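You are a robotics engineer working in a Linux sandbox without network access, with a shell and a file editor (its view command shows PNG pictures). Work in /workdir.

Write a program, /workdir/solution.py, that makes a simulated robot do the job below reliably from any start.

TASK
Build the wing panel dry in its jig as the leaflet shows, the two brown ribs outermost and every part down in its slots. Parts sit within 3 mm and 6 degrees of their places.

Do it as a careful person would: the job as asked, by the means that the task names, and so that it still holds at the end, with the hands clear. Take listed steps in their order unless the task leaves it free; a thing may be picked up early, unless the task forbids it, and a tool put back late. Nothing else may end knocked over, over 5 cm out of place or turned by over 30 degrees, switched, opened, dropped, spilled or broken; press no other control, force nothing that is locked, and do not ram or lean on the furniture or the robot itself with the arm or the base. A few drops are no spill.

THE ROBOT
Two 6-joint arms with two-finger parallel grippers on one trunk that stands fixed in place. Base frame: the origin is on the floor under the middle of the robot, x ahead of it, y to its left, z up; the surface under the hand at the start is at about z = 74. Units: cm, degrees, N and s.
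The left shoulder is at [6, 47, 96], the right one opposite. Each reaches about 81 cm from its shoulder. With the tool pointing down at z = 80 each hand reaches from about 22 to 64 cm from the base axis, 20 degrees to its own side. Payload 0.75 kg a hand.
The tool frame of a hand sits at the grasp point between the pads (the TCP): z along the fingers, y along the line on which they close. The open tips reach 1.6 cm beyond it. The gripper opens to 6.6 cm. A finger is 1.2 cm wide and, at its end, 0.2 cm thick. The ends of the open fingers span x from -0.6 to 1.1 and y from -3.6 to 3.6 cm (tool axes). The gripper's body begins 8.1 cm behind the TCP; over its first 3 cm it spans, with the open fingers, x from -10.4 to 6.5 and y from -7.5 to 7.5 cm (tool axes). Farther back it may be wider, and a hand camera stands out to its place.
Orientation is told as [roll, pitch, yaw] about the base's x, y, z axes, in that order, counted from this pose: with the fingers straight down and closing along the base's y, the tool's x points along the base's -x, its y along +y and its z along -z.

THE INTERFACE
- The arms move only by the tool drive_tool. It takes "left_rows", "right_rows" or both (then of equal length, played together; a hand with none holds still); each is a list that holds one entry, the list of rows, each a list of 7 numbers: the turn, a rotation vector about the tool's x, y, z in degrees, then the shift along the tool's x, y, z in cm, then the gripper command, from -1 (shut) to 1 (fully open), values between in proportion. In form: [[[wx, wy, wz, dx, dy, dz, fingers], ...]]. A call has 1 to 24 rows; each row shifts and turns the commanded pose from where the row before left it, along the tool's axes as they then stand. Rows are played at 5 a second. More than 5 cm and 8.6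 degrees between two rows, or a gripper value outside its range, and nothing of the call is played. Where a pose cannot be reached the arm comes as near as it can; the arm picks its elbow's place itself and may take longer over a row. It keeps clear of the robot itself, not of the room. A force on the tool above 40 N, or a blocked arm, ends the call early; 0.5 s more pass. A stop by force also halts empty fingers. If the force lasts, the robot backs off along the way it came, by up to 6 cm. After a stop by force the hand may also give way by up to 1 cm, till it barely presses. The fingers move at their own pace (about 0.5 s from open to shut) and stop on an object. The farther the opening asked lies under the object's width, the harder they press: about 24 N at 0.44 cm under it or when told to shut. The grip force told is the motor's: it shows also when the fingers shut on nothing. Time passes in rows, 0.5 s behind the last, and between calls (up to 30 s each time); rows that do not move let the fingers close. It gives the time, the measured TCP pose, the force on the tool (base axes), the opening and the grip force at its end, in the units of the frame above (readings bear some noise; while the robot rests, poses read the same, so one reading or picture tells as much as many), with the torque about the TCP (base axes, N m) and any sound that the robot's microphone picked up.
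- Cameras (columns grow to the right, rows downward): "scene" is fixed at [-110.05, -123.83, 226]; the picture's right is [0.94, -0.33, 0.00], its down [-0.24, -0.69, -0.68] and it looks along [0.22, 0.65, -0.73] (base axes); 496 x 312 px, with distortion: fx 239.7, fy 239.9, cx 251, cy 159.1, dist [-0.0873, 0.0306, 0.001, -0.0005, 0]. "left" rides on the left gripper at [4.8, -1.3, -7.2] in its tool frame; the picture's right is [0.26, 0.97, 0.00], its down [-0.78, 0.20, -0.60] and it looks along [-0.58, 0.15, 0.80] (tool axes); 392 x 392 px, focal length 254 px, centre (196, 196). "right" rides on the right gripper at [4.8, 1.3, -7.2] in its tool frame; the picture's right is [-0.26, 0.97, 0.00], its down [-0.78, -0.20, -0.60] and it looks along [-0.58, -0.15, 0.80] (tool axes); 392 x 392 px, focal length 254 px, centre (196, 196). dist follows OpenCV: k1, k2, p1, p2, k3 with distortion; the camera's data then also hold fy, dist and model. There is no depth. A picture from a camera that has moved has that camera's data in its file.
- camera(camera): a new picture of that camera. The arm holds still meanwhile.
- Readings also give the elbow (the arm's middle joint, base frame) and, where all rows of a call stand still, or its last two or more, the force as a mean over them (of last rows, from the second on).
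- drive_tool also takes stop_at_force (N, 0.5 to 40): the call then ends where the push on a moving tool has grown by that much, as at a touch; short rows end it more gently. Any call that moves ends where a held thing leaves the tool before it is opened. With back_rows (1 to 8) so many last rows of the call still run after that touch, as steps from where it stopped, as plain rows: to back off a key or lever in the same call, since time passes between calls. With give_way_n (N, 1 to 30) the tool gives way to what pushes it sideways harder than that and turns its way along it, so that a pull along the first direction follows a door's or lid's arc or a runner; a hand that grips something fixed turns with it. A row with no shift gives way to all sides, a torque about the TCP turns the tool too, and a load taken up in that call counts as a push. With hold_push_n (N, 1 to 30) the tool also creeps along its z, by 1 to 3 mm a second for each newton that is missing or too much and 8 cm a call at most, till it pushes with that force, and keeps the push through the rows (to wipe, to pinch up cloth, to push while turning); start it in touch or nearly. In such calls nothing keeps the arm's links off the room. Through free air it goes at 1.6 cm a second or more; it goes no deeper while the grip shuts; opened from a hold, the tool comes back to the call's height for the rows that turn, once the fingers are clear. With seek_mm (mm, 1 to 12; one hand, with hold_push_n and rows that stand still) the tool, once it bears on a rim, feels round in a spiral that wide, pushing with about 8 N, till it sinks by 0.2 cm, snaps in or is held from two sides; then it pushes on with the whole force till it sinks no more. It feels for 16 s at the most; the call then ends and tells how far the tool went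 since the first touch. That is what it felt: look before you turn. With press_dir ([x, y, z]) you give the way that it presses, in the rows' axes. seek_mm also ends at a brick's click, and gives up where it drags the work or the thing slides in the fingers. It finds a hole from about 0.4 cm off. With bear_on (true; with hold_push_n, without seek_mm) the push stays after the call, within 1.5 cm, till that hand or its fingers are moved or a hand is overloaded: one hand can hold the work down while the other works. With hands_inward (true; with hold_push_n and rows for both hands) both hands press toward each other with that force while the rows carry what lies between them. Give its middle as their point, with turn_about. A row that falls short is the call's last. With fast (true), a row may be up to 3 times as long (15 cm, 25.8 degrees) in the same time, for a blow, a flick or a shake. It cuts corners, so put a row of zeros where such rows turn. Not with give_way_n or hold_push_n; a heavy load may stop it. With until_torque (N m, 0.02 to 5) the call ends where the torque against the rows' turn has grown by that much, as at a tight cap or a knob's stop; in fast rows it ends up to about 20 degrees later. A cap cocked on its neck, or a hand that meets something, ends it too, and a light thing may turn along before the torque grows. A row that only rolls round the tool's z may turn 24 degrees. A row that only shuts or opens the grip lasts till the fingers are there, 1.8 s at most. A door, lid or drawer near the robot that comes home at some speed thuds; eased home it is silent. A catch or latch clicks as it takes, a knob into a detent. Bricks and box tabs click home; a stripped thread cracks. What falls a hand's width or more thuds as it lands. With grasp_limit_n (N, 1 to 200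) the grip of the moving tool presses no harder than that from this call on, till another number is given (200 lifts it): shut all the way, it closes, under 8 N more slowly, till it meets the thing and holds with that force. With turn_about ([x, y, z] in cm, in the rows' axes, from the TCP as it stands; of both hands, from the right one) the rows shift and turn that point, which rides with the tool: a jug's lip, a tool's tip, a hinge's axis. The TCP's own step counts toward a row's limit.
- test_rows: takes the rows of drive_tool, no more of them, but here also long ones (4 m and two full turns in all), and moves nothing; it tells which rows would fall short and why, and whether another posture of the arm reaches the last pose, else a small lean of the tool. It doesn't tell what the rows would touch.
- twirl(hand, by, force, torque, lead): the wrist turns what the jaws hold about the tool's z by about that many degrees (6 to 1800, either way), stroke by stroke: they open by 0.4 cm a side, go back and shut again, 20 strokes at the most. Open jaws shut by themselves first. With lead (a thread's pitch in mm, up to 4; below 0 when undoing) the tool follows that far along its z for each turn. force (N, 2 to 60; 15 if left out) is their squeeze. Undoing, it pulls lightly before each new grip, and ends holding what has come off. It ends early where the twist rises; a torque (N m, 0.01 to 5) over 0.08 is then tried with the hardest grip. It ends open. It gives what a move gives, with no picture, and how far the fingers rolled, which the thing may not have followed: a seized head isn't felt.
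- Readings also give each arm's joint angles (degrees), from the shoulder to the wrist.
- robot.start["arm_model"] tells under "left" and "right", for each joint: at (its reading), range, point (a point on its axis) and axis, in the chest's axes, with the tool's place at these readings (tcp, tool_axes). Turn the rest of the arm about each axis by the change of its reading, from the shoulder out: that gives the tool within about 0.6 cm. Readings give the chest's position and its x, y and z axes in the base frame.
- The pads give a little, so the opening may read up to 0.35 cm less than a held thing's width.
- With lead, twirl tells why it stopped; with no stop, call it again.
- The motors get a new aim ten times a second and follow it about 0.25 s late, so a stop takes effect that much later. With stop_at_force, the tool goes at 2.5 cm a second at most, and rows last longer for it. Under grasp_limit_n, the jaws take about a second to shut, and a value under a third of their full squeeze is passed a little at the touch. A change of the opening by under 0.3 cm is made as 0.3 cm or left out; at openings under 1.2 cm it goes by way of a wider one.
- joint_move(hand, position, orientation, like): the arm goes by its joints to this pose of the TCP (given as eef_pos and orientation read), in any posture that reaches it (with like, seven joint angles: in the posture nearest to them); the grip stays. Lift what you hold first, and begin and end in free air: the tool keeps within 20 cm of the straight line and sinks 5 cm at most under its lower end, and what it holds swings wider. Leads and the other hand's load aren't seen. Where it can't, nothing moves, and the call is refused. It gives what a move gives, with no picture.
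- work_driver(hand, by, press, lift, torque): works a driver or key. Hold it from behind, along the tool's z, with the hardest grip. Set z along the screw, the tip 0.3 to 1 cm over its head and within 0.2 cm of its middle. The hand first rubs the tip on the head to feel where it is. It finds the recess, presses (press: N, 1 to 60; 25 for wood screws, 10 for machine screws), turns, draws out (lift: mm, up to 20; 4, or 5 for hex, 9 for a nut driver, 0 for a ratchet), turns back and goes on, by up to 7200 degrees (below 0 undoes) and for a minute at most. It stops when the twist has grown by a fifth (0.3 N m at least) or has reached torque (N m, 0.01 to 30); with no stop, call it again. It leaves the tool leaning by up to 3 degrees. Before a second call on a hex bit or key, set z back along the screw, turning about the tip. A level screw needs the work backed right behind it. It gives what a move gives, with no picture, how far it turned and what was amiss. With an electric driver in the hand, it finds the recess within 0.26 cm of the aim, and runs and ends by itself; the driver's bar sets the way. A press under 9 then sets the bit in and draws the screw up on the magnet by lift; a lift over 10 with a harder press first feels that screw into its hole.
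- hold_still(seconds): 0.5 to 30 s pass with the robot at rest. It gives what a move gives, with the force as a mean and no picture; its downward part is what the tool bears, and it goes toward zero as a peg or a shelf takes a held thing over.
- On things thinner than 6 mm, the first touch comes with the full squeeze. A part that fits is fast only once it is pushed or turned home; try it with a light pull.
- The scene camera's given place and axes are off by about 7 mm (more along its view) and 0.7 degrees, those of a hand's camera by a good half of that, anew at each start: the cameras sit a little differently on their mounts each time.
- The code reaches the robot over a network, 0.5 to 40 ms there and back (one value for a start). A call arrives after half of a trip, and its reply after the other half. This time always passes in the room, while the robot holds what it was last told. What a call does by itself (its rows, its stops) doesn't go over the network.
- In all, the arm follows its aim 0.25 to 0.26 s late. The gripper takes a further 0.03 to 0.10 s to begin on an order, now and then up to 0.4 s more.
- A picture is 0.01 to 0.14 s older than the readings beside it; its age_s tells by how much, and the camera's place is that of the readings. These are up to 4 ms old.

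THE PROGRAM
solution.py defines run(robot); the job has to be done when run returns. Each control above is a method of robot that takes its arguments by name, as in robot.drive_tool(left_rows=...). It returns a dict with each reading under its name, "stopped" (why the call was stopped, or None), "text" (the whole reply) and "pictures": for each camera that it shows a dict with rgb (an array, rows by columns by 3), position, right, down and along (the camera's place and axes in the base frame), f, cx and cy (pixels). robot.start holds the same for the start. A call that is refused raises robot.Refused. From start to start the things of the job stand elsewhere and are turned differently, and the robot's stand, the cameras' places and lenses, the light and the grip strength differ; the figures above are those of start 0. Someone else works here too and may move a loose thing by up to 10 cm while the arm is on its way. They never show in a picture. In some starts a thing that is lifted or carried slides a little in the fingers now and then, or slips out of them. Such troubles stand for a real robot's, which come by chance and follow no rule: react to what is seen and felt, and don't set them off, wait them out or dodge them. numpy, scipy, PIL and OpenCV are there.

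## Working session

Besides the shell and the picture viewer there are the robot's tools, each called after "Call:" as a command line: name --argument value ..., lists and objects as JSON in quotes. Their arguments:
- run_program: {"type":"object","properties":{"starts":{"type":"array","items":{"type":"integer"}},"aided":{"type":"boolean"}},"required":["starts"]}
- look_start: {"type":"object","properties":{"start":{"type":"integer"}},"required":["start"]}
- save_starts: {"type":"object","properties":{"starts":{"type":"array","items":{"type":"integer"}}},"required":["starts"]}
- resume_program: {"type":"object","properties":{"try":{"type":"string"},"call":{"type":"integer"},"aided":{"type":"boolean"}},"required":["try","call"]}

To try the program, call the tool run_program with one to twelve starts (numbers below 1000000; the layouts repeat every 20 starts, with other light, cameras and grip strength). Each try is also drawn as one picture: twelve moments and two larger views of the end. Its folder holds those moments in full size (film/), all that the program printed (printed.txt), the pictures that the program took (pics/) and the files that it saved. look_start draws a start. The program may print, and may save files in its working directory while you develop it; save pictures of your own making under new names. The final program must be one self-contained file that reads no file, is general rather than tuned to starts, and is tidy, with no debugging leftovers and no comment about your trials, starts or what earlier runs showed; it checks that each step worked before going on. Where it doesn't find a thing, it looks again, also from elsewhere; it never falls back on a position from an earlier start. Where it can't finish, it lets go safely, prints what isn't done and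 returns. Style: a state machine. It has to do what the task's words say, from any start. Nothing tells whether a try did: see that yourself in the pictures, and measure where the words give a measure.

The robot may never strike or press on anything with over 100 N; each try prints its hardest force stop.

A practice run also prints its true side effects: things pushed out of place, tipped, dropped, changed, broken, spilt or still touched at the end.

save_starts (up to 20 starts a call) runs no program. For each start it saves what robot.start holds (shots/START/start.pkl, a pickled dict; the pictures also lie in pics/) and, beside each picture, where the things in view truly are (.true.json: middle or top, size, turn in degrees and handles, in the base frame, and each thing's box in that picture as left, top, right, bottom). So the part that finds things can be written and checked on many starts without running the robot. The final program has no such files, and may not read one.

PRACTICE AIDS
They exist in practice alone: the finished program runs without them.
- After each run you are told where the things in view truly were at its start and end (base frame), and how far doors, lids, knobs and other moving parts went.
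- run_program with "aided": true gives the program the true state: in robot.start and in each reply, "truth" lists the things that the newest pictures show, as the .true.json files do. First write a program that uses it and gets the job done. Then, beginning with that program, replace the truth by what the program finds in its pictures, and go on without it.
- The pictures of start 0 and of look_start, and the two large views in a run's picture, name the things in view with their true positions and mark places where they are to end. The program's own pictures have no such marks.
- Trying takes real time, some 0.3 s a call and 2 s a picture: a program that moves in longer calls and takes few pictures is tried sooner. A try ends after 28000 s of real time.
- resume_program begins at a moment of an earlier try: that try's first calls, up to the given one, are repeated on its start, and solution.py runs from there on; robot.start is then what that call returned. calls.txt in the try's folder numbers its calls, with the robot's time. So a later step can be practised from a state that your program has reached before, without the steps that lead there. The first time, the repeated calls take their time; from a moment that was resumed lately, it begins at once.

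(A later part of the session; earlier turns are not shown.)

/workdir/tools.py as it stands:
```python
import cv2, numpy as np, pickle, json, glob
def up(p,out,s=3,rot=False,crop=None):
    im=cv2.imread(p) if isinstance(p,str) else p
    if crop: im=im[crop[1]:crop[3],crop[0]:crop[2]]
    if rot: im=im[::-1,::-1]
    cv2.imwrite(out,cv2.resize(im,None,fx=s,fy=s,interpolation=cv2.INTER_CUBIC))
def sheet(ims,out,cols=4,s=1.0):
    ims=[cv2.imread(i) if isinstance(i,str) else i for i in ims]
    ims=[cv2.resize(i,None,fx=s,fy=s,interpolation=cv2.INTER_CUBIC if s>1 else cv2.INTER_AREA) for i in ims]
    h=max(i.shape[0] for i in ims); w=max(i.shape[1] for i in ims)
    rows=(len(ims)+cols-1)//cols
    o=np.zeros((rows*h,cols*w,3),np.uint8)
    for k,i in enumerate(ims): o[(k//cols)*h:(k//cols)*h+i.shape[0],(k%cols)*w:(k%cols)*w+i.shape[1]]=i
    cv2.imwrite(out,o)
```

Call:
run_program --starts '[0]' --aided true

```text
start 0: the program ran to its end; ended at 48 s after 67 calls; force stops 0; side effects: none; picture: runs/003_start0/film.png
truly, at the start (base frame, cm): main spar middle [39.4, 1.3, 76.0], turned -98.0 degrees; rear spar middle [35.4, 1.9, 75.5], turned -98.0 degrees; end rib middle [63.7, 40.8, 76.1], turned -96.0 degrees; foam core rib middle [64.4, 47.7, 76.1], turned -96.0 degrees; foam core rib middle [64.1, 44.3, 76.1], turned -96.0 degrees; foam core rib middle [63.3, 37.3, 76.1], turned -96.0 degrees; foam core rib middle [62.9, 33.8, 76.1], turned -96.0 degrees; end rib middle [62.5, 30.4, 76.1], turned -96.0 degrees; servo mount middle [43.4, 47.4, 75.5], turned -30.0 degrees; servo mount middle [39.5, 25.4, 75.5], turned -12.0 degrees; carbon tube middle [45.3, -25.9, 75.9], turned 6.0 degrees; spruce stringer middle [45.7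, -29.9, 75.8], turned 6.0 degrees; leading edge strip middle [46.2, -34.6, 76.5], turned 6.0 degrees; trailing edge strip middle [63.8, -46.2, 74.6], turned 6.0 degrees; spar holder middle [37.4, 1.6, 74.8], turned -98.0 degrees; rib holder middle [63.3, 37.3, 74.7], turned -96.0 degrees
truly, at the end (base frame, cm): main spar middle [39.4, 1.3, 76.0], turned -98.0 degrees; rear spar middle [35.4, 1.9, 75.5], turned -98.0 degrees; end rib middle [63.7, 40.8, 76.1], turned -96.0 degrees; foam core rib middle [64.4, 47.7, 76.1], turned -96.0 degrees; foam core rib middle [64.1, 44.3, 76.1], turned -96.0 degrees; foam core rib middle [63.3, 37.3, 76.1], turned -96.0 degrees; foam core rib middle [62.9, 33.8, 76.1], turned -96.0 degrees; end rib middle [62.5, 30.4, 76.1], turned -96.0 degrees; servo mount middle [43.4, 47.4, 75.5], turned -30.0 degrees; servo mount middle [39.5, 25.4, 75.5], turned -12.0 degrees; carbon tube middle [45.3, -25.9, 75.9], turned 6.0 degrees; spruce stringer middle [45.7, -29.9, 75.8], turned 6.0 degrees; leading edge strip middle [46.2, -34.6, 76.5], turned 6.0 degrees; trailing edge strip middle [63.8, -46.2, 74.6], turned 6.0 degrees; spar holder middle [37.4, 1.6, 74.8], turned -98.0 degrees; rib holder middle [63.3, 37.3, 74.7], turned -96.0 degrees
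': None, 'text': 'right hand would fall short: row 1 (row 1: the arm is stretched; short by 51.8 cm and 0.0 degrees; no clear posture reaches the last pose from here)', 'right hand would fall short': 'row 1 (row 1: the arm is stretched; short by 51.8 cm and 0.0 degrees; no clear posture reaches the last pose from here)', 'truth': [{'name': 'main spar', 'centre': [39.4, 1.3, 76.0], 'size': [35.0, 0.5, 2.9], 'yaw': -98.0, 'tilt': 0, 'foot_top_z': [74.6, 77.5]}, {'name': 'rear spar', 'centre': [35.4, 1.9, 75.5], 'size': [35.0, 0.5, 1.8], 'yaw': -98.0, 'tilt': 0, 'foot_top_z': [74.6, 76.4]}, {'name': 'end rib', 'centre': [63.7, 40.8, 76.1], 'size': [0.6, 13.3, 3.0], 'yaw': -96.0, 'tilt': 0, 'foot_top_z': [74.6, 77.6]}, {'name': 'foam core rib', 'centre': [64.4, 47.7, 76.1], 'size': [0.6, 13.3, 3.0], 'yaw': -96.0, 'tilt': 0, 'foot_top_z': [74.6, 77.6]}, {'name': 'foam core rib', 'centre': [64.1, 44.3, 76.1], 'size': [0.6, 13.3, 3.0], 'yaw': -96.0, 'tilt': 0, 'foot_top_z': [74.6, 77.6]}, {'name': 'foam core rib', 'centre': [63.3, 37.3, 76.1], 'size': [0.6, 13.3, 3.0], 'yaw': -96.0, 'tilt': 0, 'foot_top_z': [74.6, 77.6]}, {'name': 'foam core rib', 'centre': [62.9, 33.8, 76.1], 'size': [0.6, 13.3, 3.0], 'yaw': -96.0, 'tilt': 0, 'foot_top_z': [74.6, 77.6]}, {'name': 'end rib', 'centre': [62.5, 30.4, 76.1], 'size': [0.6, 13.3, 3.0], 'yaw': -96.0, 'tilt': 0, 'foot_top_z': [74.6, 77.6]}, {'name': 'servo mount', 'centre': [43.4, 47.4, 75.5], 'size': [4.2, 6.8, 3.0], 'yaw': -30.0, 'tilt': 0, 'foot_top_z': [74.0, 76.9]}, {'name': 'servo mount', 'centre': [39.5, 25.4, 75.5], 'size': [4.2, 6.8, 3.0], 'yaw': -12.0, 'tilt': 0, 'foot_top_z': [74.0, 76.9]}, {'name': 'carbon tube', 'centre': [45.3, -25.9, 75.9], 'size': [32.6, 1.0, 1.0], 'yaw': 6.0, 'tilt': 0, 'foot_top_z': [75.4, 76.4]}, {'name':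 'spruce stringer', 'centre': [45.7, -29.9, 75.8], 'size': [32.6, 0.6, 0.8], 'yaw': 6.0, 'tilt': 0, 'foot_top_z': [75.4, 76.2]}, {'name': 'leading edge strip', 'centre': [46.2, -34.6, 76.5], 'size': [30.6, 1.8, 2.3], 'yaw': 6.0, 'tilt': 0, 'foot_top_z': [75.4, 77.7]}, {'name': 'trailing edge strip', 'centre': [63.8, -46.2, 74.6], 'size': [30.6, 3.8, 1.3], 'yaw': 6.0, 'tilt': 0, 'foot_top_z': [74.0, 75.3]}, {'name': 'spar holder', 'centre': [37.4, 1.6, 74.8], 'size': [27.0, 6.4, 1.7], 'yaw': -98.0, 'tilt': 0, 'foot_top_z': [74.0, 75.7]}, {'name': 'rib holder', 'centre': [63.3, 37.3, 74.7], 'size': [23.6, 13.2, 1.5], 'yaw': -96.0, 'tilt': 0, 'foot_top_z': [74.0, 75.5]}], 'pictures': {}}
```

```bash
cd /workdir; ls -R runs/003_start0 | head -40; cut -c1-400 runs/003_start0/printed.txt | head -120; head -5 runs/003_start0/calls.txt
```

```text
runs/003_start0:
calls.txt
film
film.png
pics
printed.txt
solution.py

runs/003_start0/film:
00_0s.png
01_5s.png
02_10s.png
03_10s.png
04_16s.png
05_22s.png
06_27s.png
07_33s.png
08_39s.png
09_39s.png
10_44s.png
11_48s.png

runs/003_start0/pics:
000_left.json
000_left.png
000_right.json
000_right.png
000_scene.json
000_scene.png
073_right.json
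073_right.png
/workdir/runs/003_start0 3.13.15 (main, Aug  5 2026, 12:25:43) [GCC 15.3.0] ['.link', 'solution.py', 'printed.txt', 'pics']
[{'name': 'main spar', 'centre': [39.4, 1.3, 76.0], 'size': [35.0, 0.5, 2.9], 'yaw': -98.0, 'tilt': 0, 'foot_top_z': [74.6, 77.5]}, {'name': 'rear spar', 'centre': [35.4, 1.9, 75.5], 'size': [35.0, 0.5, 1.8], 'yaw': -98.0, 'tilt': 0, 'foot_top_z': [74.6, 76.4]}, {'name': 'end rib', 'centre': [63.7, 40.8, 76.1], 'size': [0.6, 13.3, 3.0], 'yaw': -96.0, 'tilt': 0, 'foot_top_z': [74.6, 77.6]}, {'name'
['Refused', 'start']
0.7 [34.82, -4.14, 95.92] [-1.0, 0.8, 0.4] [0.0, 0.8, 0.5] 6.59 None []
clock: 0.7
left_eef_pos: [42.09, 41.06, 102.09]
left_orientation: [0.2, 1.3, 0.0]
left_wrist_force: [-2.5, -0.1, -0.7]
left_mean force: [-1.51, 0.36, -0.94]
left_torque: [0.03, -0.09, -0.01]
left_width: 6.59
left_finger_force: 0.1
left_joint angles: [9.3, 2.5, 0.0, 94.4, 0.1, 84.4, 9.3]
left_elbow: [13.18, 45.82, 125.71]
right_eef_pos: [34.82, -4.14, 95.92]
right_orientation: [-1.0, 0.8, 0.4]
right_wrist_force: [0.0, 0.8, 0.5]
right_mean force: [0.51, 0.68, 0.27]
right_torque: [-0.03, 0.07, 0.03]
right_width: 6.59
right_finger_force: 0.0
right_joint angles: [56.0, 35.1, 0.0, 57.2, 0.1, 89.0, 55.6]
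right_elbow: [18.41, -28.6, 117.1]
right joints allow a turn about the tool's z of: [120.0, -230.0]
chest position: [0.01, -0.01, 96.0]
chest axes: [[1.0, 0.0, 0.0], [0.0, 1.0, 0.0], [0.0, 0.0, 1.0]]
['stopped', 'text', 'clock', 'left_eef_pos', 'left_orientation', 'left_wrist_force', 'left_mean force', 'left_torque', 'left_width', 'left_finger_force', 'left_joint angles', 'left_elbow', 'right_eef_pos', 'right_orientation', 'right_wrist_force', 'right_mean force', 'right_torque', 'right_width', 'right_finger_force', 'right_joint angles', 'right_elbow', "right joints allow a turn about the tool'
1.5 [34.82, -4.14, 95.92] [-1.0, 0.8, 0.4] [0.4, 1.9, 0.4] 6.59 None []
2.2 [34.82, -4.14, 95.92] [-1.0, 0.8, 0.4] [-0.4, 0.3, -0.1] 6.59 None []
2.9 [34.82, -4.14, 95.92] [-1.0, 0.8, 0.4] [0.4, 1.0, 0.6] 6.59 None []
3.6 [34.82, -4.15, 95.92] [-1.1, 0.8, 0.4] [-3.7, -3.9, -1.8] 6.59 None []
4.3 [34.82, -4.15, 95.96] [-1.1, 0.8, 0.4] [-4.6, -6.5, -1.8] 6.59 None []
5.0 [34.83, -4.15, 95.97] [-1.1, 0.8, 0.4] [-4.4, -6.0, -1.9] 6.59 None []
5.8 [34.9, -4.16, 96.08] [-1.0, 0.7, 0.4] [-4.6, -7.0, -2.2] 6.59 None []
6.5 [34.96, -4.17, 96.16] [-1.0, 0.7, 0.4] [-4.9, -6.7, -1.3] 6.59 None []
7.2 [35.18, -4.12, 96.21] [-0.9, 0.7, 0.4] [-5.8, -8.1, -1.4] 6.59 None []
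7.9 [35.24, -4.14, 96.18] [-0.9, 0.7, 0.4] [-5.6, -6.5, -2.0] 6.59 None []
8.6 [35.28, -4.15, 96.2] [-0.9, 0.7, 0.4] [-5.0, -6.9, -2.0] 6.59 None []
9.4 [35.51, -4.16, 96.1] [-0.9, 0.7, 0.4] [-5.1, -7.8, -1.5] 6.59 None []
10.1 [35.58, -4.13, 96.16] [-0.9, 0.7, 0.4] [-5.6, -8.1, -1.8] 6.59 None []
10.8 [35.59, -4.14, 96.17] [-0.9, 0.7, 0.4] [-5.7, -7.6, -1.8] 6.59 None []
11.6 [35.61, -4.12, 96.17] [-0.9, 0.7, 0.4] [-0.1, 1.1, 2.0] 6.59 None []
12.3 [35.6, -4.09, 96.07] [-0.9, 0.7, 0.4] [2.9, 3.8, 1.2] 6.59 None []
13.0 [35.59, -4.14, 95.91] [-1.0, 0.7, 0.4] [3.8, 4.2, 2.1] 6.59 None []
13.7 [35.56, -4.13, 95.91] [-1.0, 0.7, 0.4] [2.7, 3.9, 1.5] 6.59 None []
14.4 [35.51, -4.18, 95.71] [-1.1, 0.8, 0.4] [4.2, 5.1, 1.2] 6.59 None []
15.1 [35.37, -4.14, 95.7] [-1.1, 0.8, 0.4] [4.1, 4.9, 0.4] 6.59 None []
15.9 [35.35, -4.17, 95.54] [-1.3, 0.9, 0.4] [4.7, 6.1, 0.9] 6.59 None []
16.6 [35.18, -4.19, 95.33] [-1.5, 1.1, 0.4] [6.3, 7.2, 1.3] 6.59 None []
17.3 [35.06, -4.15, 95.31] [-1.5, 1.1, 0.4] [5.4, 7.6, 1.5] 6.59 None []
18.0 [35.05, -4.16, 95.32] [-1.5, 1.1, 0.4] [5.8, 7.4, 0.0] 6.59 None []
18.7 [35.01, -4.13, 95.32] [-1.5, 1.1, 0.4] [0.9, 2.6, -1.0] 6.59 None []
19.4 [34.9, -4.1, 95.34] [-1.7, 1.2, 0.4] [-1.6, -3.7, -2.0] 6.59 None []
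20.1 [34.93, -4.0, 95.59] [-1.5, 1.0, 0.4] [-2.4, -4.3, -3.0] 6.59 None []
20.9 [34.88, -3.87, 95.82] [-1.3, 0.9, 0.4] [-2.9, -5.9, -2.8] 6.59 None []
21.6 [34.92, -3.78, 96.07] [-1.1, 0.8, 0.4] [-4.3, -6.3, -2.1] 6.59 None []
22.3 [34.95, -3.7, 96.21] [-0.9, 0.7, 0.4] [-4.9, -8.5, -2.2] 6.59 None []
23.0 [34.89, -3.56, 96.23] [-0.9, 0.6, 0.5] [-4.1, -7.7, -2.3] 6.59 None []
23.7 [34.94, -3.45, 96.29] [-0.9, 0.6, 0.4] [-6.0, -8.2, -2.0] 6.59 None []
24.4 [34.98, -3.37, 96.2] [-0.9, 0.6, 0.4] [-5.4, -8.1, -1.5] 6.59 None []
25.1 [34.99, -3.35, 96.2] [-0.9, 0.6, 0.4] [1.1, -0.6, 0.9] 6.59 None []
25.9 [35.01, -3.33, 96.0] [-0.9, 0.6, 0.4] [3.0, 3.6, 2.9] 6.59 None []
26.6 [34.98, -3.34, 95.92] [-0.9, 0.7, 0.5] [3.2, 3.9, 1.0] 6.59 None []
27.3 [34.91, -3.45, 95.66] [-1.2, 0.8, 0.4] [4.4, 6.2, 1.6] 6.59 None []
28.0 [34.9, -3.46, 95.66] [-1.2, 0.8, 0.4] [3.7, 5.8, 0.7] 6.59 None []
28.7 [34.81, -3.58, 95.4] [-1.5, 1.0, 0.4] [5.2, 7.6, 1.4] 6.59 None []
29.4 [34.78, -3.66, 95.14] [-1.7, 1.2, 0.4] [6.1, 10.6, 0.7] 6.59 None []
30.2 [34.73, -3.74, 95.16] [-1.7, 1.2, 0.4] [5.9, 9.9, 0.5] 6.59 None []
30.9 [34.68, -3.8, 95.14] [-1.6, 1.1, 0.4] [4.8, 8.9, 0.9] 6.59 None []
31.6 [34.66, -3.86, 95.14] [-1.7, 1.2, 0.4] [6.6, 8.9, 1.6] 6.59 None []
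32.3 [34.64, -3.94, 95.04] [-1.7, 1.2, 0.4] [5.7, 9.0, -0.1] 6.59 None []
33.0 [34.66, -3.91, 95.04] [-1.6, 1.1, 0.4] [4.9, 9.0, 0.9] 6.59 None []
33.7 [34.75, -3.95, 95.07] [-1.5, 1.1, 0.4] [4.3, 7.3, 0.1] 6.59 None []
34.5 [34.77, -3.94, 94.96] [-1.5, 1.0, 0.4] [5.1, 8.1, 1.0] 6.59 None []
35.2 [34.73, -4.04, 94.69] [-1.7, 1.2, 0.4] [5.0, 8.7, -0.3] 6.59 None []
35.9 [34.73, -4.04, 94.69] [-1.7, 1.2, 0.4] [3.2, 5.6, -0.3] 6.59 None []
36.6 [34.75, -4.01, 94.69] [-1.6, 1.1, 0.4] [5.0, 6.9, 1.2] 6.59 None []
37.3 [34.79, -3.94, 94.67] [-1.4, 0.9, 0.4] [4.4, 7.4, 0.7] 6.59 None []
38.0 [34.74, -4.04, 94.34] [-1.5, 1.1, 0.4] [5.2, 7.2, 0.5] 6.59 None []
38.7 [34.74, -4.04, 94.34] [-1.5, 1.1, 0.4] [2.4, 3.2, -0.2] 6.59 None []
39.5 [34.72, -4.08, 94.35] [-1.6, 1.1, 0.4] [1.3, 2.5, -1.0] 6.59 None []
40.2 [34.7, -4.12, 94.38] [-1.7, 1.2, 0.4] [1.5, 2.5, -1.9] 6.59 None []
40.9 [34.71, -4.12, 94.4] [-1.7, 1.2, 0.4] [2.3, 2.7, -1.5] 6.59 None []
41.6 [34.66, -4.2, 94.44] [-1.9, 1.3, 0.4] [-1.8, -1.6, -3.1] 6.59 None []
42.3 [34.66, -4.21, 94.48] [-2.0, 1.3, 0.4] [-0.9, 0.0, -3.5] 6.59 None []
43.0 [34.64, -4.22, 94.59] [-2.0, 1.4, 0.4] [-0.5, -1.3, -1.2] 6.59 None []
43.7 [34.65, -4.21, 94.72] [-2.0, 1.4, 0.4] [-0.5, -1.3, -3.1] 6.59 None []
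44.5 [34.66, -4.18, 94.86] [-1.9, 1.3, 0.4] [-1.1, -1.1, -2.4] 6.59 None []
45.2 [34.64, -4.21, 94.88] [-2.0, 1.4, 0.4] [-0.2, -0.1, -1.9] 6.59 None []
45.9 [34.69, -4.19, 95.11] [-1.9, 1.3, 0.4] [-1.0, -1.8, -2.7] 6.59 None []
taken
['stopped', 'text', 'taken', 'truth', 'pictures']
[{'name': 'main spar', 'centre': [39.4, 1.3, 76.0], 'size': [35.0, 0.5, 2.9], 'yaw': -98.0, 'tilt': 0, 'foot_top_z': [74.6, 77.5]}, {'name': 'rear spar', 'centre': [35.4, 1.9, 75.5], 'size': [35.0, 0.5, 1.8], 'yaw': -98.0, 'tilt': 0, 'foot_top_z': [74.6, 76.4]}, {'name': 'end rib', 'centre': [63.7, 40.8, 76.1], 'size': [0.6, 13.3, 3.0], 'yaw': -96.0, 'tilt': 0, 'foot_top_z': [74.6, 77.6]}, {'name'
48.4 [34.71, -4.16, 95.18] [-1.8, 1.3, 0.4] [1.0, 1.3, -2.0] 6.59 None []
{'stopped': None, 'text': 'right hand would fall short: row 1 (row 1: the arm is stretched; short by 51.8 cm and 0.0 degrees; no clear posture reaches the last pose from here)', 'right hand would fall short': 'row 1 (row 1: the arm is stretched; short by 51.8 cm and 0.0 degrees; no clear posture reaches the last pose from here)', 'truth': [{'name': 'main spar', 'centre': [39.4, 1.3, 76.0], 'size':
1 0.7 s drive_tool
2 1.5 s drive_tool
3 2.2 s drive_tool
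4 2.9 s drive_tool
5 3.6 s drive_tool
```

View /workdir/runs/003_start0/film.png

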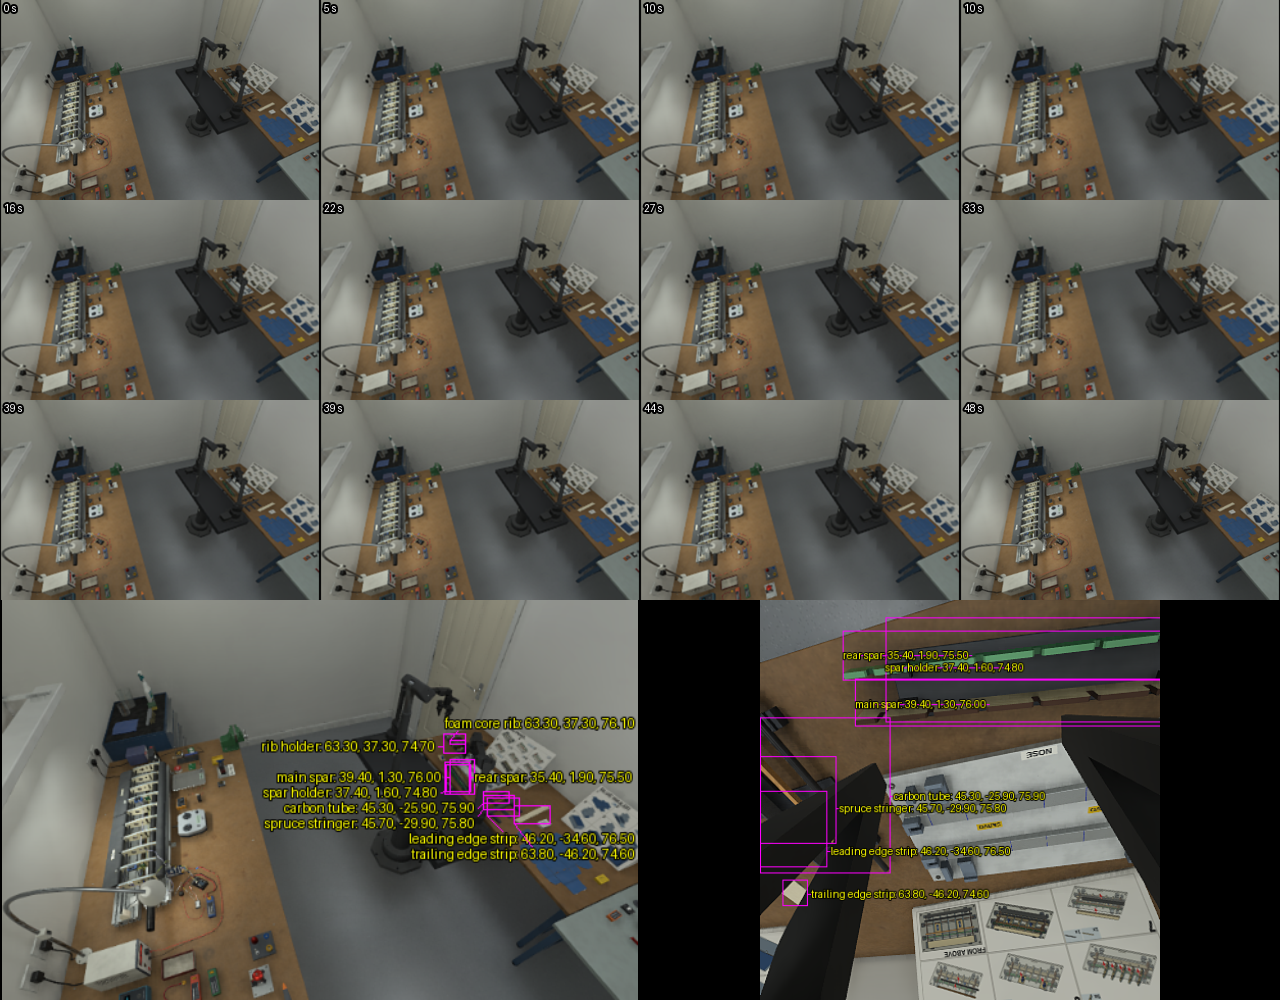

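```bash
cd /workdir; cat > explib.py <<'E'
import numpy as np, os, sys, time, pickle, json
from scipy.spatial.transform import Rotation as Rot
R0=np.diag([-1.,1,-1])
def ori2R(o): return Rot.from_euler('xyz',o,degrees=True).as_matrix()@R0
def R2ori(R): return Rot.from_matrix(R@R0).as_euler('xyz',degrees=True)
LOG=[]
class Arm:
    def __init__(s,robot,h):
        s.robot=robot; s.h=h; s.r=robot.start
        s.p=np.array(s.r[h+'_eef_pos'],float); s.R=ori2R(s.r[h+'_orientation']); s.g=1
        pic=robot.start['pictures'].get(h)
        if pic:
            s.cam_p=s.R.T@(pic['position']-s.p); s.cam_R=s.R.T@np.array([pic['right'],pic['down'],pic['along']]).T
    def rows(s,p,R,g,step=3.0,rstep=7.0):
        n=int(max(1,np.ceil(np.linalg.norm(p-s.p)/step),np.ceil(np.degrees(np.linalg.norm(Rot.from_matrix(s.R.T@R).as_rotvec()))/rstep)))
        rv=Rot.from_matrix(s.R.T@R).as_rotvec(); out=[]; Rk=s.R
        for k in range(n):
            d=Rk.T@(p-s.p)/n
            out.append([*np.degrees(rv/n),*d,g]); Rk=Rk@Rot.from_rotvec(rv/n).as_matrix()
        return [[float(x) for x in r] for r in out]
    def go(s,p,ori,g=None,step=3.0,**kw):
        R=ori2R(ori) if np.ndim(ori)==1 else ori
        p=np.array(p,float); g=s.g if g is None else g
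        rows=s.rows(p,R,g,step)
        for i in range(0,len(rows),24):
            s.r=s.robot.drive_tool(**{s.h+'_rows':[rows[i:i+24]]},**kw)
            if s.r['stopped']: print('STOP',s.r['stopped'])
        s.p,s.R,s.g=p,R,g
        s.show()
    def jm(s,p,ori):
        s.r=s.robot.joint_move(hand=s.h,position=[float(x) for x in p],orientation=[float(x) for x in ori])
        s.p=np.array(p,float); s.R=ori2R(ori); s.show()
    def show(s):
        r=s.r;h=s.h
        print(h,r['clock'],'cmd',s.p.round(2),R2ori(s.R).round(1),'meas',r[h+'_eef_pos'],r[h+'_orientation'],'F',r[h+'_wrist_force'],'w',r[h+'_width'],r[h+'_joint angles'])
    def cam_go(s,c,ori,g=None):
        R=ori2R(ori); s.go(np.array(c)-R@s.cam_p,R,g)
    def snap(s,tag=''):
        r=s.robot.camera(camera=s.h); pic=r['pictures'][s.h]
        LOG.append(dict(tag=tag,hand=s.h,pic=pic,read={k:v for k,v in s.r.items() if k not in('pictures','truth')},truth=r.get('truth'),cmd=(s.p,s.R)))
        pickle.dump(LOG,open('log.pkl','wb'))
        return pic
E
cat explib.py > solution.py; cat >> solution.py <<'E'
def run(robot):
    R=Arm(robot,'right'); L=Arm(robot,'left')
    L.go([30,45,102],[0,0,0])
    R.go([38,-5,100],[0,0,0]); R.snap()
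    for y in (-12,-2,8):
        for z,x in((90,52),(97,56),(103,59)):
            R.cam_go([x,y,z+3],[0,-25,12]); R.snap('leaf')
    R.go([42,-5,100],[0,0,0])
    for y in (-16,-8,0,8,14):
        for x in (36,45):
            R.cam_go([x,y,91],[0,0,10]); R.snap('jig')
    R.go([42,-5,95],[0,0,0])
    for y in (-12,10):
        R.cam_go([24,y,91],[0,0,10]); R.snap('spar')
    R.go([42,-25,95],[0,0,0])
    for x in (25,38,50):
        for y in (-30,-42):
            R.cam_go([x,y,93],[0,0,10]); R.snap('strips')
    R.go([35,-35,95],[0,0,0])
    for x,y in((26,33),(40,22),(40,34)):
        L.cam_go([x,y,91],[0,0,-10]); L.snap('ribs')
    L.cam_go([50,50,91],[0,0,-100]); L.snap('ribs')
    L.cam_go([50,30,91],[0,0,-100]); L.snap('ribs')
    L.cam_go([35,44,91],[0,0,-100]); L.snap('ribs')
E
```

```text
(no output)
```

Call:
run_program --starts '[2]' --aided true

```text
start 2: the program ran to its end; ended at 61 s after 73 calls; force stops 1, the hardest at 46 N; side effects: none; picture: runs/004_start2/film.png
truly, at the start (base frame, cm): main spar middle [34.7, 4.9, 76.0], turned -87.0 degrees; rear spar middle [30.7, 4.7, 75.5], turned -87.0 degrees; end rib middle [50.0, 32.7, 76.1], turned -87.0 degrees; foam core rib middle [49.6, 39.7, 76.1], turned -87.0 degrees; foam core rib middle [49.8, 36.2, 76.1], turned -87.0 degrees; foam core rib middle [50.2, 29.2, 76.1], turned -87.0 degrees; foam core rib middle [50.4, 25.7, 76.1], turned -87.0 degrees; foam core rib middle [50.8, 18.7, 76.1], turned -87.0 degrees; end rib middle [50.6, 22.2, 76.1], turned -87.0 degrees; servo mount middle [33.8, 32.5, 75.5], turned -20.0 degrees; servo mount middle [36.3, 42.0, 75.5], turned -17.0 degrees; carbon tube middle [48.4, -27.3, 75.9], turned 2.0 degrees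; spruce stringer middle [48.6, -31.2, 75.8], turned 2.0 degrees; leading edge strip middle [48.7, -36.0, 76.5], turned 2.0 degrees; trailing edge strip middle [56.1, -49.3, 74.6], turned -1.0 degrees; spar holder middle [32.7, 4.8, 74.8], turned -87.0 degrees
truly, at the end (base frame, cm): main spar middle [32.2, 8.1, 76.0], turned -96.0 degrees; rear spar middle [28.2, 7.9, 75.5], turned -96.0 degrees; end rib middle [50.0, 32.7, 76.1], turned -87.0 degrees; foam core rib middle [49.6, 39.7, 76.1], turned -87.0 degrees; foam core rib middle [49.8, 36.2, 76.1], turned -87.0 degrees; foam core rib middle [50.2, 29.2, 76.1], turned -87.0 degrees; foam core rib middle [50.4, 25.7, 76.1], turned -87.0 degrees; foam core rib middle [50.8, 18.7, 76.1], turned -87.0 degrees; end rib middle [50.6, 22.2, 76.1], turned -87.0 degrees; servo mount middle [33.8, 32.5, 75.5], turned -20.0 degrees; servo mount middle [36.3, 42.0, 75.5], turned -17.0 degrees; carbon tube middle [48.4, -27.3, 75.9], turned 2.0 degrees; spruce stringer middle [48.6, -31.2, 75.8], turned 2.0 degrees; leading edge strip middle [48.7, -36.0, 76.5], turned 2.0 degrees; trailing edge strip middle [56.1, -49.3, 74.6], turned -1.0 degrees; rib holder middle [50.2, 29.2, 74.7], turned -87.0 degrees
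truly, parts that move: blue mailer left inner wall turns from 90 (shut) to 0 (open) degrees: 0 at the start, 0 to 0 on the way, 0 at the end
6, 0.0, 123.1, -2.2, 37.6, 69.4]
right 34.6 cmd [28.96  9.41 83.68] [ 0.  0. 10.] meas [22.98, 6.34, 82.19] [2.5, -2.6, 0.6] F [-2.1, -8.4, 0.8] w 6.61 [73.0, 48.3, 0.0, 60.0, -1.8, 68.5, 72.8]
right 37.8 cmd [ 42. -25.  95.] [0. 0. 0.] meas [29.5, -29.51, 91.59] [3.9, -2.0, -9.3] F [3.3, 4.0, -0.7] w 6.61 [35.7, -7.7, 0.0, 127.8, 1.6, 55.9, 44.1]
right 39.5 cmd [ 29.96 -30.59  85.68] [ 0.  0. 10.] meas [19.28, -32.24, 83.19] [3.8, -2.6, -1.2] F [1.6, 0.9, 1.5] w 6.61 [47.6, -12.0, 0.0, 153.5, 1.0, 33.9, 47.8]
right 40.2 cmd [ 29.96 -42.59  85.68] [ 0.  0. 10.] meas [19.03, -32.43, 83.05] [3.5, -2.5, -1.0] F [3.6, 2.7, -0.7] w 6.61 [47.7, -12.0, 0.0, 154.0, 0.9, 33.8, 47.8]
right 42.0 cmd [ 42.96 -30.59  85.68] [ 0.  0. 10.] meas [33.44, -23.41, 84.16] [3.4, -2.3, -0.9] F [-2.8, -1.9, 0.8] w 6.61 [40.1, 12.6, 0.0, 118.9, 1.6, 44.5, 39.8]
right 43.4 cmd [ 42.96 -42.59  85.68] [ 0.  0. 10.] meas [31.88, -34.68, 83.35] [3.5, -1.9, -0.9] F [3.8, 1.8, -1.7] w 6.61 [23.8, 3.0, 0.0, 135.2, 3.8, 38.7, 21.7]
right 45.2 cmd [ 54.96 -30.59  85.68] [ 0.  0. 10.] meas [45.41, -25.68, 84.81] [3.6, -2.0, -0.9] F [-4.8, -4.0, 1.1] w 6.61 [27.4, 25.2, 0.0, 96.8, 2.7, 54.7, 26.8]
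right 46.5 cmd [ 54.96 -42.59  85.68] [ 0.  0. 10.] meas [43.38, -37.06, 83.29] [3.6, -1.4, -1.0] F [5.3, 2.0, -2.2] w 6.61 [13.3, 18.2, 0.0, 112.1, 4.2, 47.5, 11.4]
right 48.7 cmd [ 35. -35.  95.] [0. 0. 0.] meas [25.03, -26.46, 93.14] [4.1, -1.5, -10.9] F [3.2, 3.5, 0.1] w 6.61 [46.5, -11.7, 0.0, 128.5, 1.1, 59.0, 56.8]
left 50.8 cmd [31.04 33.32 83.67] [  0.   0. -10.] meas [31.34, 33.23, 84.23] [-0.4, -0.7, -9.9] F [0.8, 0.4, 1.3] w 6.61 [28.4, 3.1, 0.0, 132.5, 0.2, 43.7, 18.3]
left 52.6 cmd [45.04 22.32 83.67] [  0.   0. -10.] meas [45.08, 22.46, 83.61] [0.1, 0.3, -9.7] F [-4.5, 3.2, 0.6] w 6.61 [32.1, 30.6, 0.0, 89.8, 0.0, 59.9, 22.3]
left 53.9 cmd [45.04 34.32 83.67] [  0.   0. -10.] meas [45.02, 33.87, 83.2] [0.1, 0.9, -9.6] F [5.3, -1.4, -1.6] w 6.61 [18.6, 23.6, 0.0, 103.1, 0.1, 54.2, 8.9]
left 57.1 cmd [50.32 44.96 83.67] [   0.    0. -100.] meas [50.06, 44.45, 83.69] [-0.4, -0.6, -99.5] F [-5.2, -0.1, 0.0] w 6.61 [3.1, 27.4, 0.0, 95.4, 0.6, 57.7, -96.8]
left 59.1 cmd [50.32 24.96 83.67] [   0.    0. -100.] meas [50.24, 25.03, 83.52] [-0.4, -0.3, -99.9] F [-5.2, 3.0, 0.9] w 6.61 [26.2, 36.3, 0.0, 79.7, 0.4, 64.3, -73.8]
left 61.1 cmd [35.32 38.96 83.67] [   0.    0. -100.] meas [35.52, 38.49, 83.34] [-0.5, -0.4, -99.7] F [4.6, -2.5, -1.7] w 6.61 [15.8, 8.0, 0.0, 128.0, 0.5, 44.5, -84.3]
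```

```bash
cd /workdir; head -32 runs/004_start2/printed.txt | cut -c1-300; python3 -c "
from tools import *
L=pickle.load(open('runs/004_start2/log.pkl','rb'))
print([l['tag'] for l in L])
ims=[l['pic']['rgb'][::-1,::-1,::-1].copy() for l in L]
sheet(ims[:20],'tmp/a.png',5)
sheet(ims[20:],'tmp/b.png',5)
"
```

```text
left 2.1 cmd [ 30.  45. 102.] [0. 0. 0.] meas [30.14, 44.78, 101.98] [-0.4, -0.1, 0.3] F [2.6, -1.1, 1.1] w 6.61 [4.9, -21.6, 0.0, 119.5, 0.4, 82.0, 5.0]
right 3.2 cmd [ 38.  -5. 100.] [0. 0. 0.] meas [37.89, -5.03, 100.1] [-0.1, 0.0, -0.1] F [-5.2, -5.3, -2.1] w 6.61 [52.8, 37.5, 0.0, 45.1, -0.1, 97.5, 52.8]
right 5.7 cmd [ 59.57 -11.87  88.38] [  0. -25.  12.] meas [59.31, -11.75, 88.39] [0.4, -24.4, 11.6] F [-7.0, -4.9, 0.9] w 6.61 [36.5, 49.3, 0.0, 49.3, -11.2, 59.5, 28.6]
right 7.1 cmd [ 63.57 -11.87  95.38] [  0. -25.  12.] meas [61.94, -11.74, 92.37] [0.0, -23.5, 12.1] F [-3.6, -2.5, 1.4] w 6.61 [34.9, 62.7, 0.0, 15.2, -9.1, 80.4, 22.6]
right 7.8 cmd [ 66.57 -11.87 101.38] [  0. -25.  12.] meas [62.17, -11.6, 92.44] [0.2, -24.1, 12.1] F [1.6, 2.0, -1.8] w 6.61 [34.9, 63.9, 0.0, 12.9, -9.0, 80.8, 22.4]
right 9.6 cmd [59.57 -1.87 88.38] [  0. -25.  12.] meas [55.34, -1.93, 80.3] [0.0, -24.5, 12.4] F [-7.6, -8.4, 0.9] w 6.61 [46.4, 67.6, 0.0, 29.0, -14.9, 63.6, 38.2]
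right 10.5 cmd [63.57 -1.87 95.38] [  0. -25.  12.] meas [56.55, -1.05, 87.66] [3.2, -28.5, 10.7] F [-24.0, -24.3, 9.9] w 6.61 [46.1, 66.3, 0.0, 18.7, -14.2, 69.9, 36.5]
right 11.6 cmd [ 66.57  -1.87 101.38] [  0. -25.  12.] meas [56.58, -1.31, 85.78] [2.4, -27.5, 11.5] F [-10.5, -10.5, 6.1] w 6.61 [45.9, 67.1, 0.0, 20.5, -14.0, 68.5, 36.1]
right 12.4 cmd [59.57  8.13 88.38] [  0. -25.  12.] meas [56.21, -0.68, 85.29] [2.8, -28.0, 10.9] F [-12.2, -13.4, 8.6] w 6.61 [46.6, 67.4, 0.0, 20.9, -14.7, 67.5, 37.7]
right 13.1 cmd [63.57  8.13 95.38] [  0. -25.  12.] meas [56.36, -0.48, 87.8] [3.8, -29.3, 10.3] F [-23.4, -22.6, 10.2] w 6.61 [46.7, 66.4, 0.0, 18.5, -14.5, 69.3, 37.4]
right 13.9 cmd [ 66.57   8.13 101.38] [  0. -25.  12.] meas [56.35, -0.43, 88.54] [4.3, -29.4, 10.5] F [-19.9, -21.4, 10.5] w 6.61 [46.6, 66.2, 0.0, 17.5, -14.0, 70.1, 36.6]
right 16.5 cmd [ 42.  -5. 100.] [0. 0. 0.] meas [31.86, -14.57, 80.84] [0.5, -0.7, 0.6] F [4.2, 4.9, -2.9] w 6.61 [51.5, 25.9, 0.0, 104.9, -0.3, 48.5, 51.1]
STOP stopped in row 5 (right hand): the force on the tool passed its limit at 46 N (the readings are from after the stop); the commanded pose is now the measured one
right 18.0 cmd [ 40.96 -16.59  83.68] [ 0.  0. 10.] meas [31.62, -18.17, 75.75] [2.6, -2.3, 5.5] F [-2.0, -0.6, 4.8] w 6.61 [48.2, 28.0, 0.0, 115.1, 0.6, 33.5, 42.2]
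right 19.1 cmd [ 49.96 -16.59  83.68] [ 0.  0. 10.] meas [39.01, -18.71, 76.04] [2.1, -0.5, 4.8] F [-17.0, -7.2, 11.9] w 6.61 [39.9, 34.5, 0.0, 101.0, 2.1, 43.0, 33.5]
right 20.7 cmd [40.96 -8.59 83.68] [ 0.  0. 10.] meas [32.72, -10.99, 76.2] [2.5, -2.4, 4.8] F [-3.0, -6.3, 3.5] w 6.58 [53.5, 35.2, 0.0, 99.1, -0.2, 42.3, 48.8]
right 21.9 cmd [49.96 -8.59 83.68] [ 0.  0. 10.] meas [39.05, -10.97, 76.23] [1.5, 0.0, 5.0] F [-17.6, -11.9, 9.8] w 6.61 [47.0, 42.2, 0.0, 84.7, 1.4, 52.1, 41.1]
right 23.4 cmd [40.96 -0.59 83.68] [ 0.  0. 10.] meas [33.2, -2.71, 76.63] [2.3, -2.3, 5.0] F [-3.4, -6.4, 1.3] w 6.61 [58.7, 45.6, 0.0, 77.0, -0.6, 54.1, 53.9]
right 24.6 cmd [49.96 -0.59 83.68] [ 0.  0. 10.] meas [39.07, -2.68, 76.5] [1.1, 0.2, 5.5] F [-20.5, -16.8, 10.5] w 6.61 [52.9, 53.9, 0.0, 60.5, 1.0, 65.0, 47.0]
right 26.1 cmd [40.96  7.41 83.68] [ 0.  0. 10.] meas [33.9, 5.35, 76.88] [2.1, -2.3, 5.3] F [-5.9, -11.1, 1.7] w 6.61 [62.2, 62.2, 0.0, 43.0, -0.7, 71.8, 57.0]
right 27.1 cmd [49.96  7.41 83.68] [ 0.  0. 10.] meas [38.29, 5.49, 78.94] [3.3, -3.2, 4.6] F [-13.2, -19.9, 5.8] w 6.61 [58.6, 69.0, 0.0, 25.5, -0.6, 80.9, 53.9]
right 28.1 cmd [40.96 13.41 83.68] [ 0.  0. 10.] meas [35.7, 7.21, 78.61] [3.8, -3.4, 5.5] F [-4.3, -7.0, 4.3] w 6.61 [61.5, 69.3, 0.0, 25.5, -0.6, 80.1, 55.9]
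right 28.8 cmd [49.96 13.41 83.68] [ 0.  0. 10.] meas [35.75, 7.1, 78.65] [3.7, -3.3, 5.4] F [-10.4, -18.7, 4.7] w 6.61 [61.4, 69.2, 0.0, 25.7, -0.6, 80.3, 55.9]
right 31.0 cmd [42. -5. 95.] [0. 0. 0.] meas [25.86, -11.5, 86.77] [2.7, -2.2, -4.0] F [2.0, 5.5, -1.0] w 6.61 [61.2, 16.7, 0.0, 106.3, -1.0, 53.6, 65.6]
right 32.4 cmd [ 28.96 -12.59  83.68] [ 0.  0. 10.] meas [19.62, -14.8, 80.89] [3.1, -2.7, 0.0] F [1.6, 2.7, -0.3] w 6.61 [67.8, 15.6, 0.0, 123.1, -2.2, 37.6, 69.4]
right 34.6 cmd [28.96  9.41 83.68] [ 0.  0. 10.] meas [22.98, 6.34, 82.19] [2.5, -2.6, 0.6] F [-2.1, -8.4, 0.8] w 6.61 [73.0, 48.3, 0.0, 60.0, -1.8, 68.5, 72.8]
right 37.8 cmd [ 42. -25.  95.] [0. 0. 0.] meas [29.5, -29.51, 91.59] [3.9, -2.0, -9.3] F [3.3, 4.0, -0.7] w 6.61 [35.7, -7.7, 0.0, 127.8, 1.6, 55.9, 44.1]
right 39.5 cmd [ 29.96 -30.59  85.68] [ 0.  0. 10.] meas [19.28, -32.24, 83.19] [3.8, -2.6, -1.2] F [1.6, 0.9, 1.5] w 6.61 [47.6, -12.0, 0.0, 153.5, 1.0, 33.9, 47.8]
right 40.2 cmd [ 29.96 -42.59  85.68] [ 0.  0. 10.] meas [19.03, -32.43, 83.05] [3.5, -2.5, -1.0] F [3.6, 2.7, -0.7] w 6.61 [47.7, -12.0, 0.0, 154.0, 0.9, 33.8, 47.8]
right 42.0 cmd [ 42.96 -30.59  85.68] [ 0.  0. 10.] meas [33.44, -23.41, 84.16] [3.4, -2.3, -0.9] F [-2.8, -1.9, 0.8] w 6.61 [40.1, 12.6, 0.0, 118.9, 1.6, 44.5, 39.8]
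right 43.4 cmd [ 42.96 -42.59  85.68] [ 0.  0. 10.] meas [31.88, -34.68, 83.35] [3.5, -1.9, -0.9] F [3.8, 1.8, -1.7] w 6.61 [23.8, 3.0, 0.0, 135.2, 3.8, 38.7, 21.7]
right 45.2 cmd [ 54.96 -30.59  85.68] [ 0.  0. 10.] meas [45.41, -25.68, 84.81] [3.6, -2.0, -0.9] F [-4.8, -4.0, 1.1] w 6.61 [27.4, 25.2, 0.0, 96.8, 2.7, 54.7, 26.8]
['', 'leaf', 'leaf', 'leaf', 'leaf', 'leaf', 'leaf', 'leaf', 'leaf', 'leaf', 'jig', 'jig', 'jig', 'jig', 'jig', 'jig', 'jig', 'jig', 'jig', 'jig', 'spar', 'spar', 'strips', 'strips', 'strips', 'strips', 'strips', 'strips', 'ribs', 'ribs', 'ribs', 'ribs', 'ribs', 'ribs']
```

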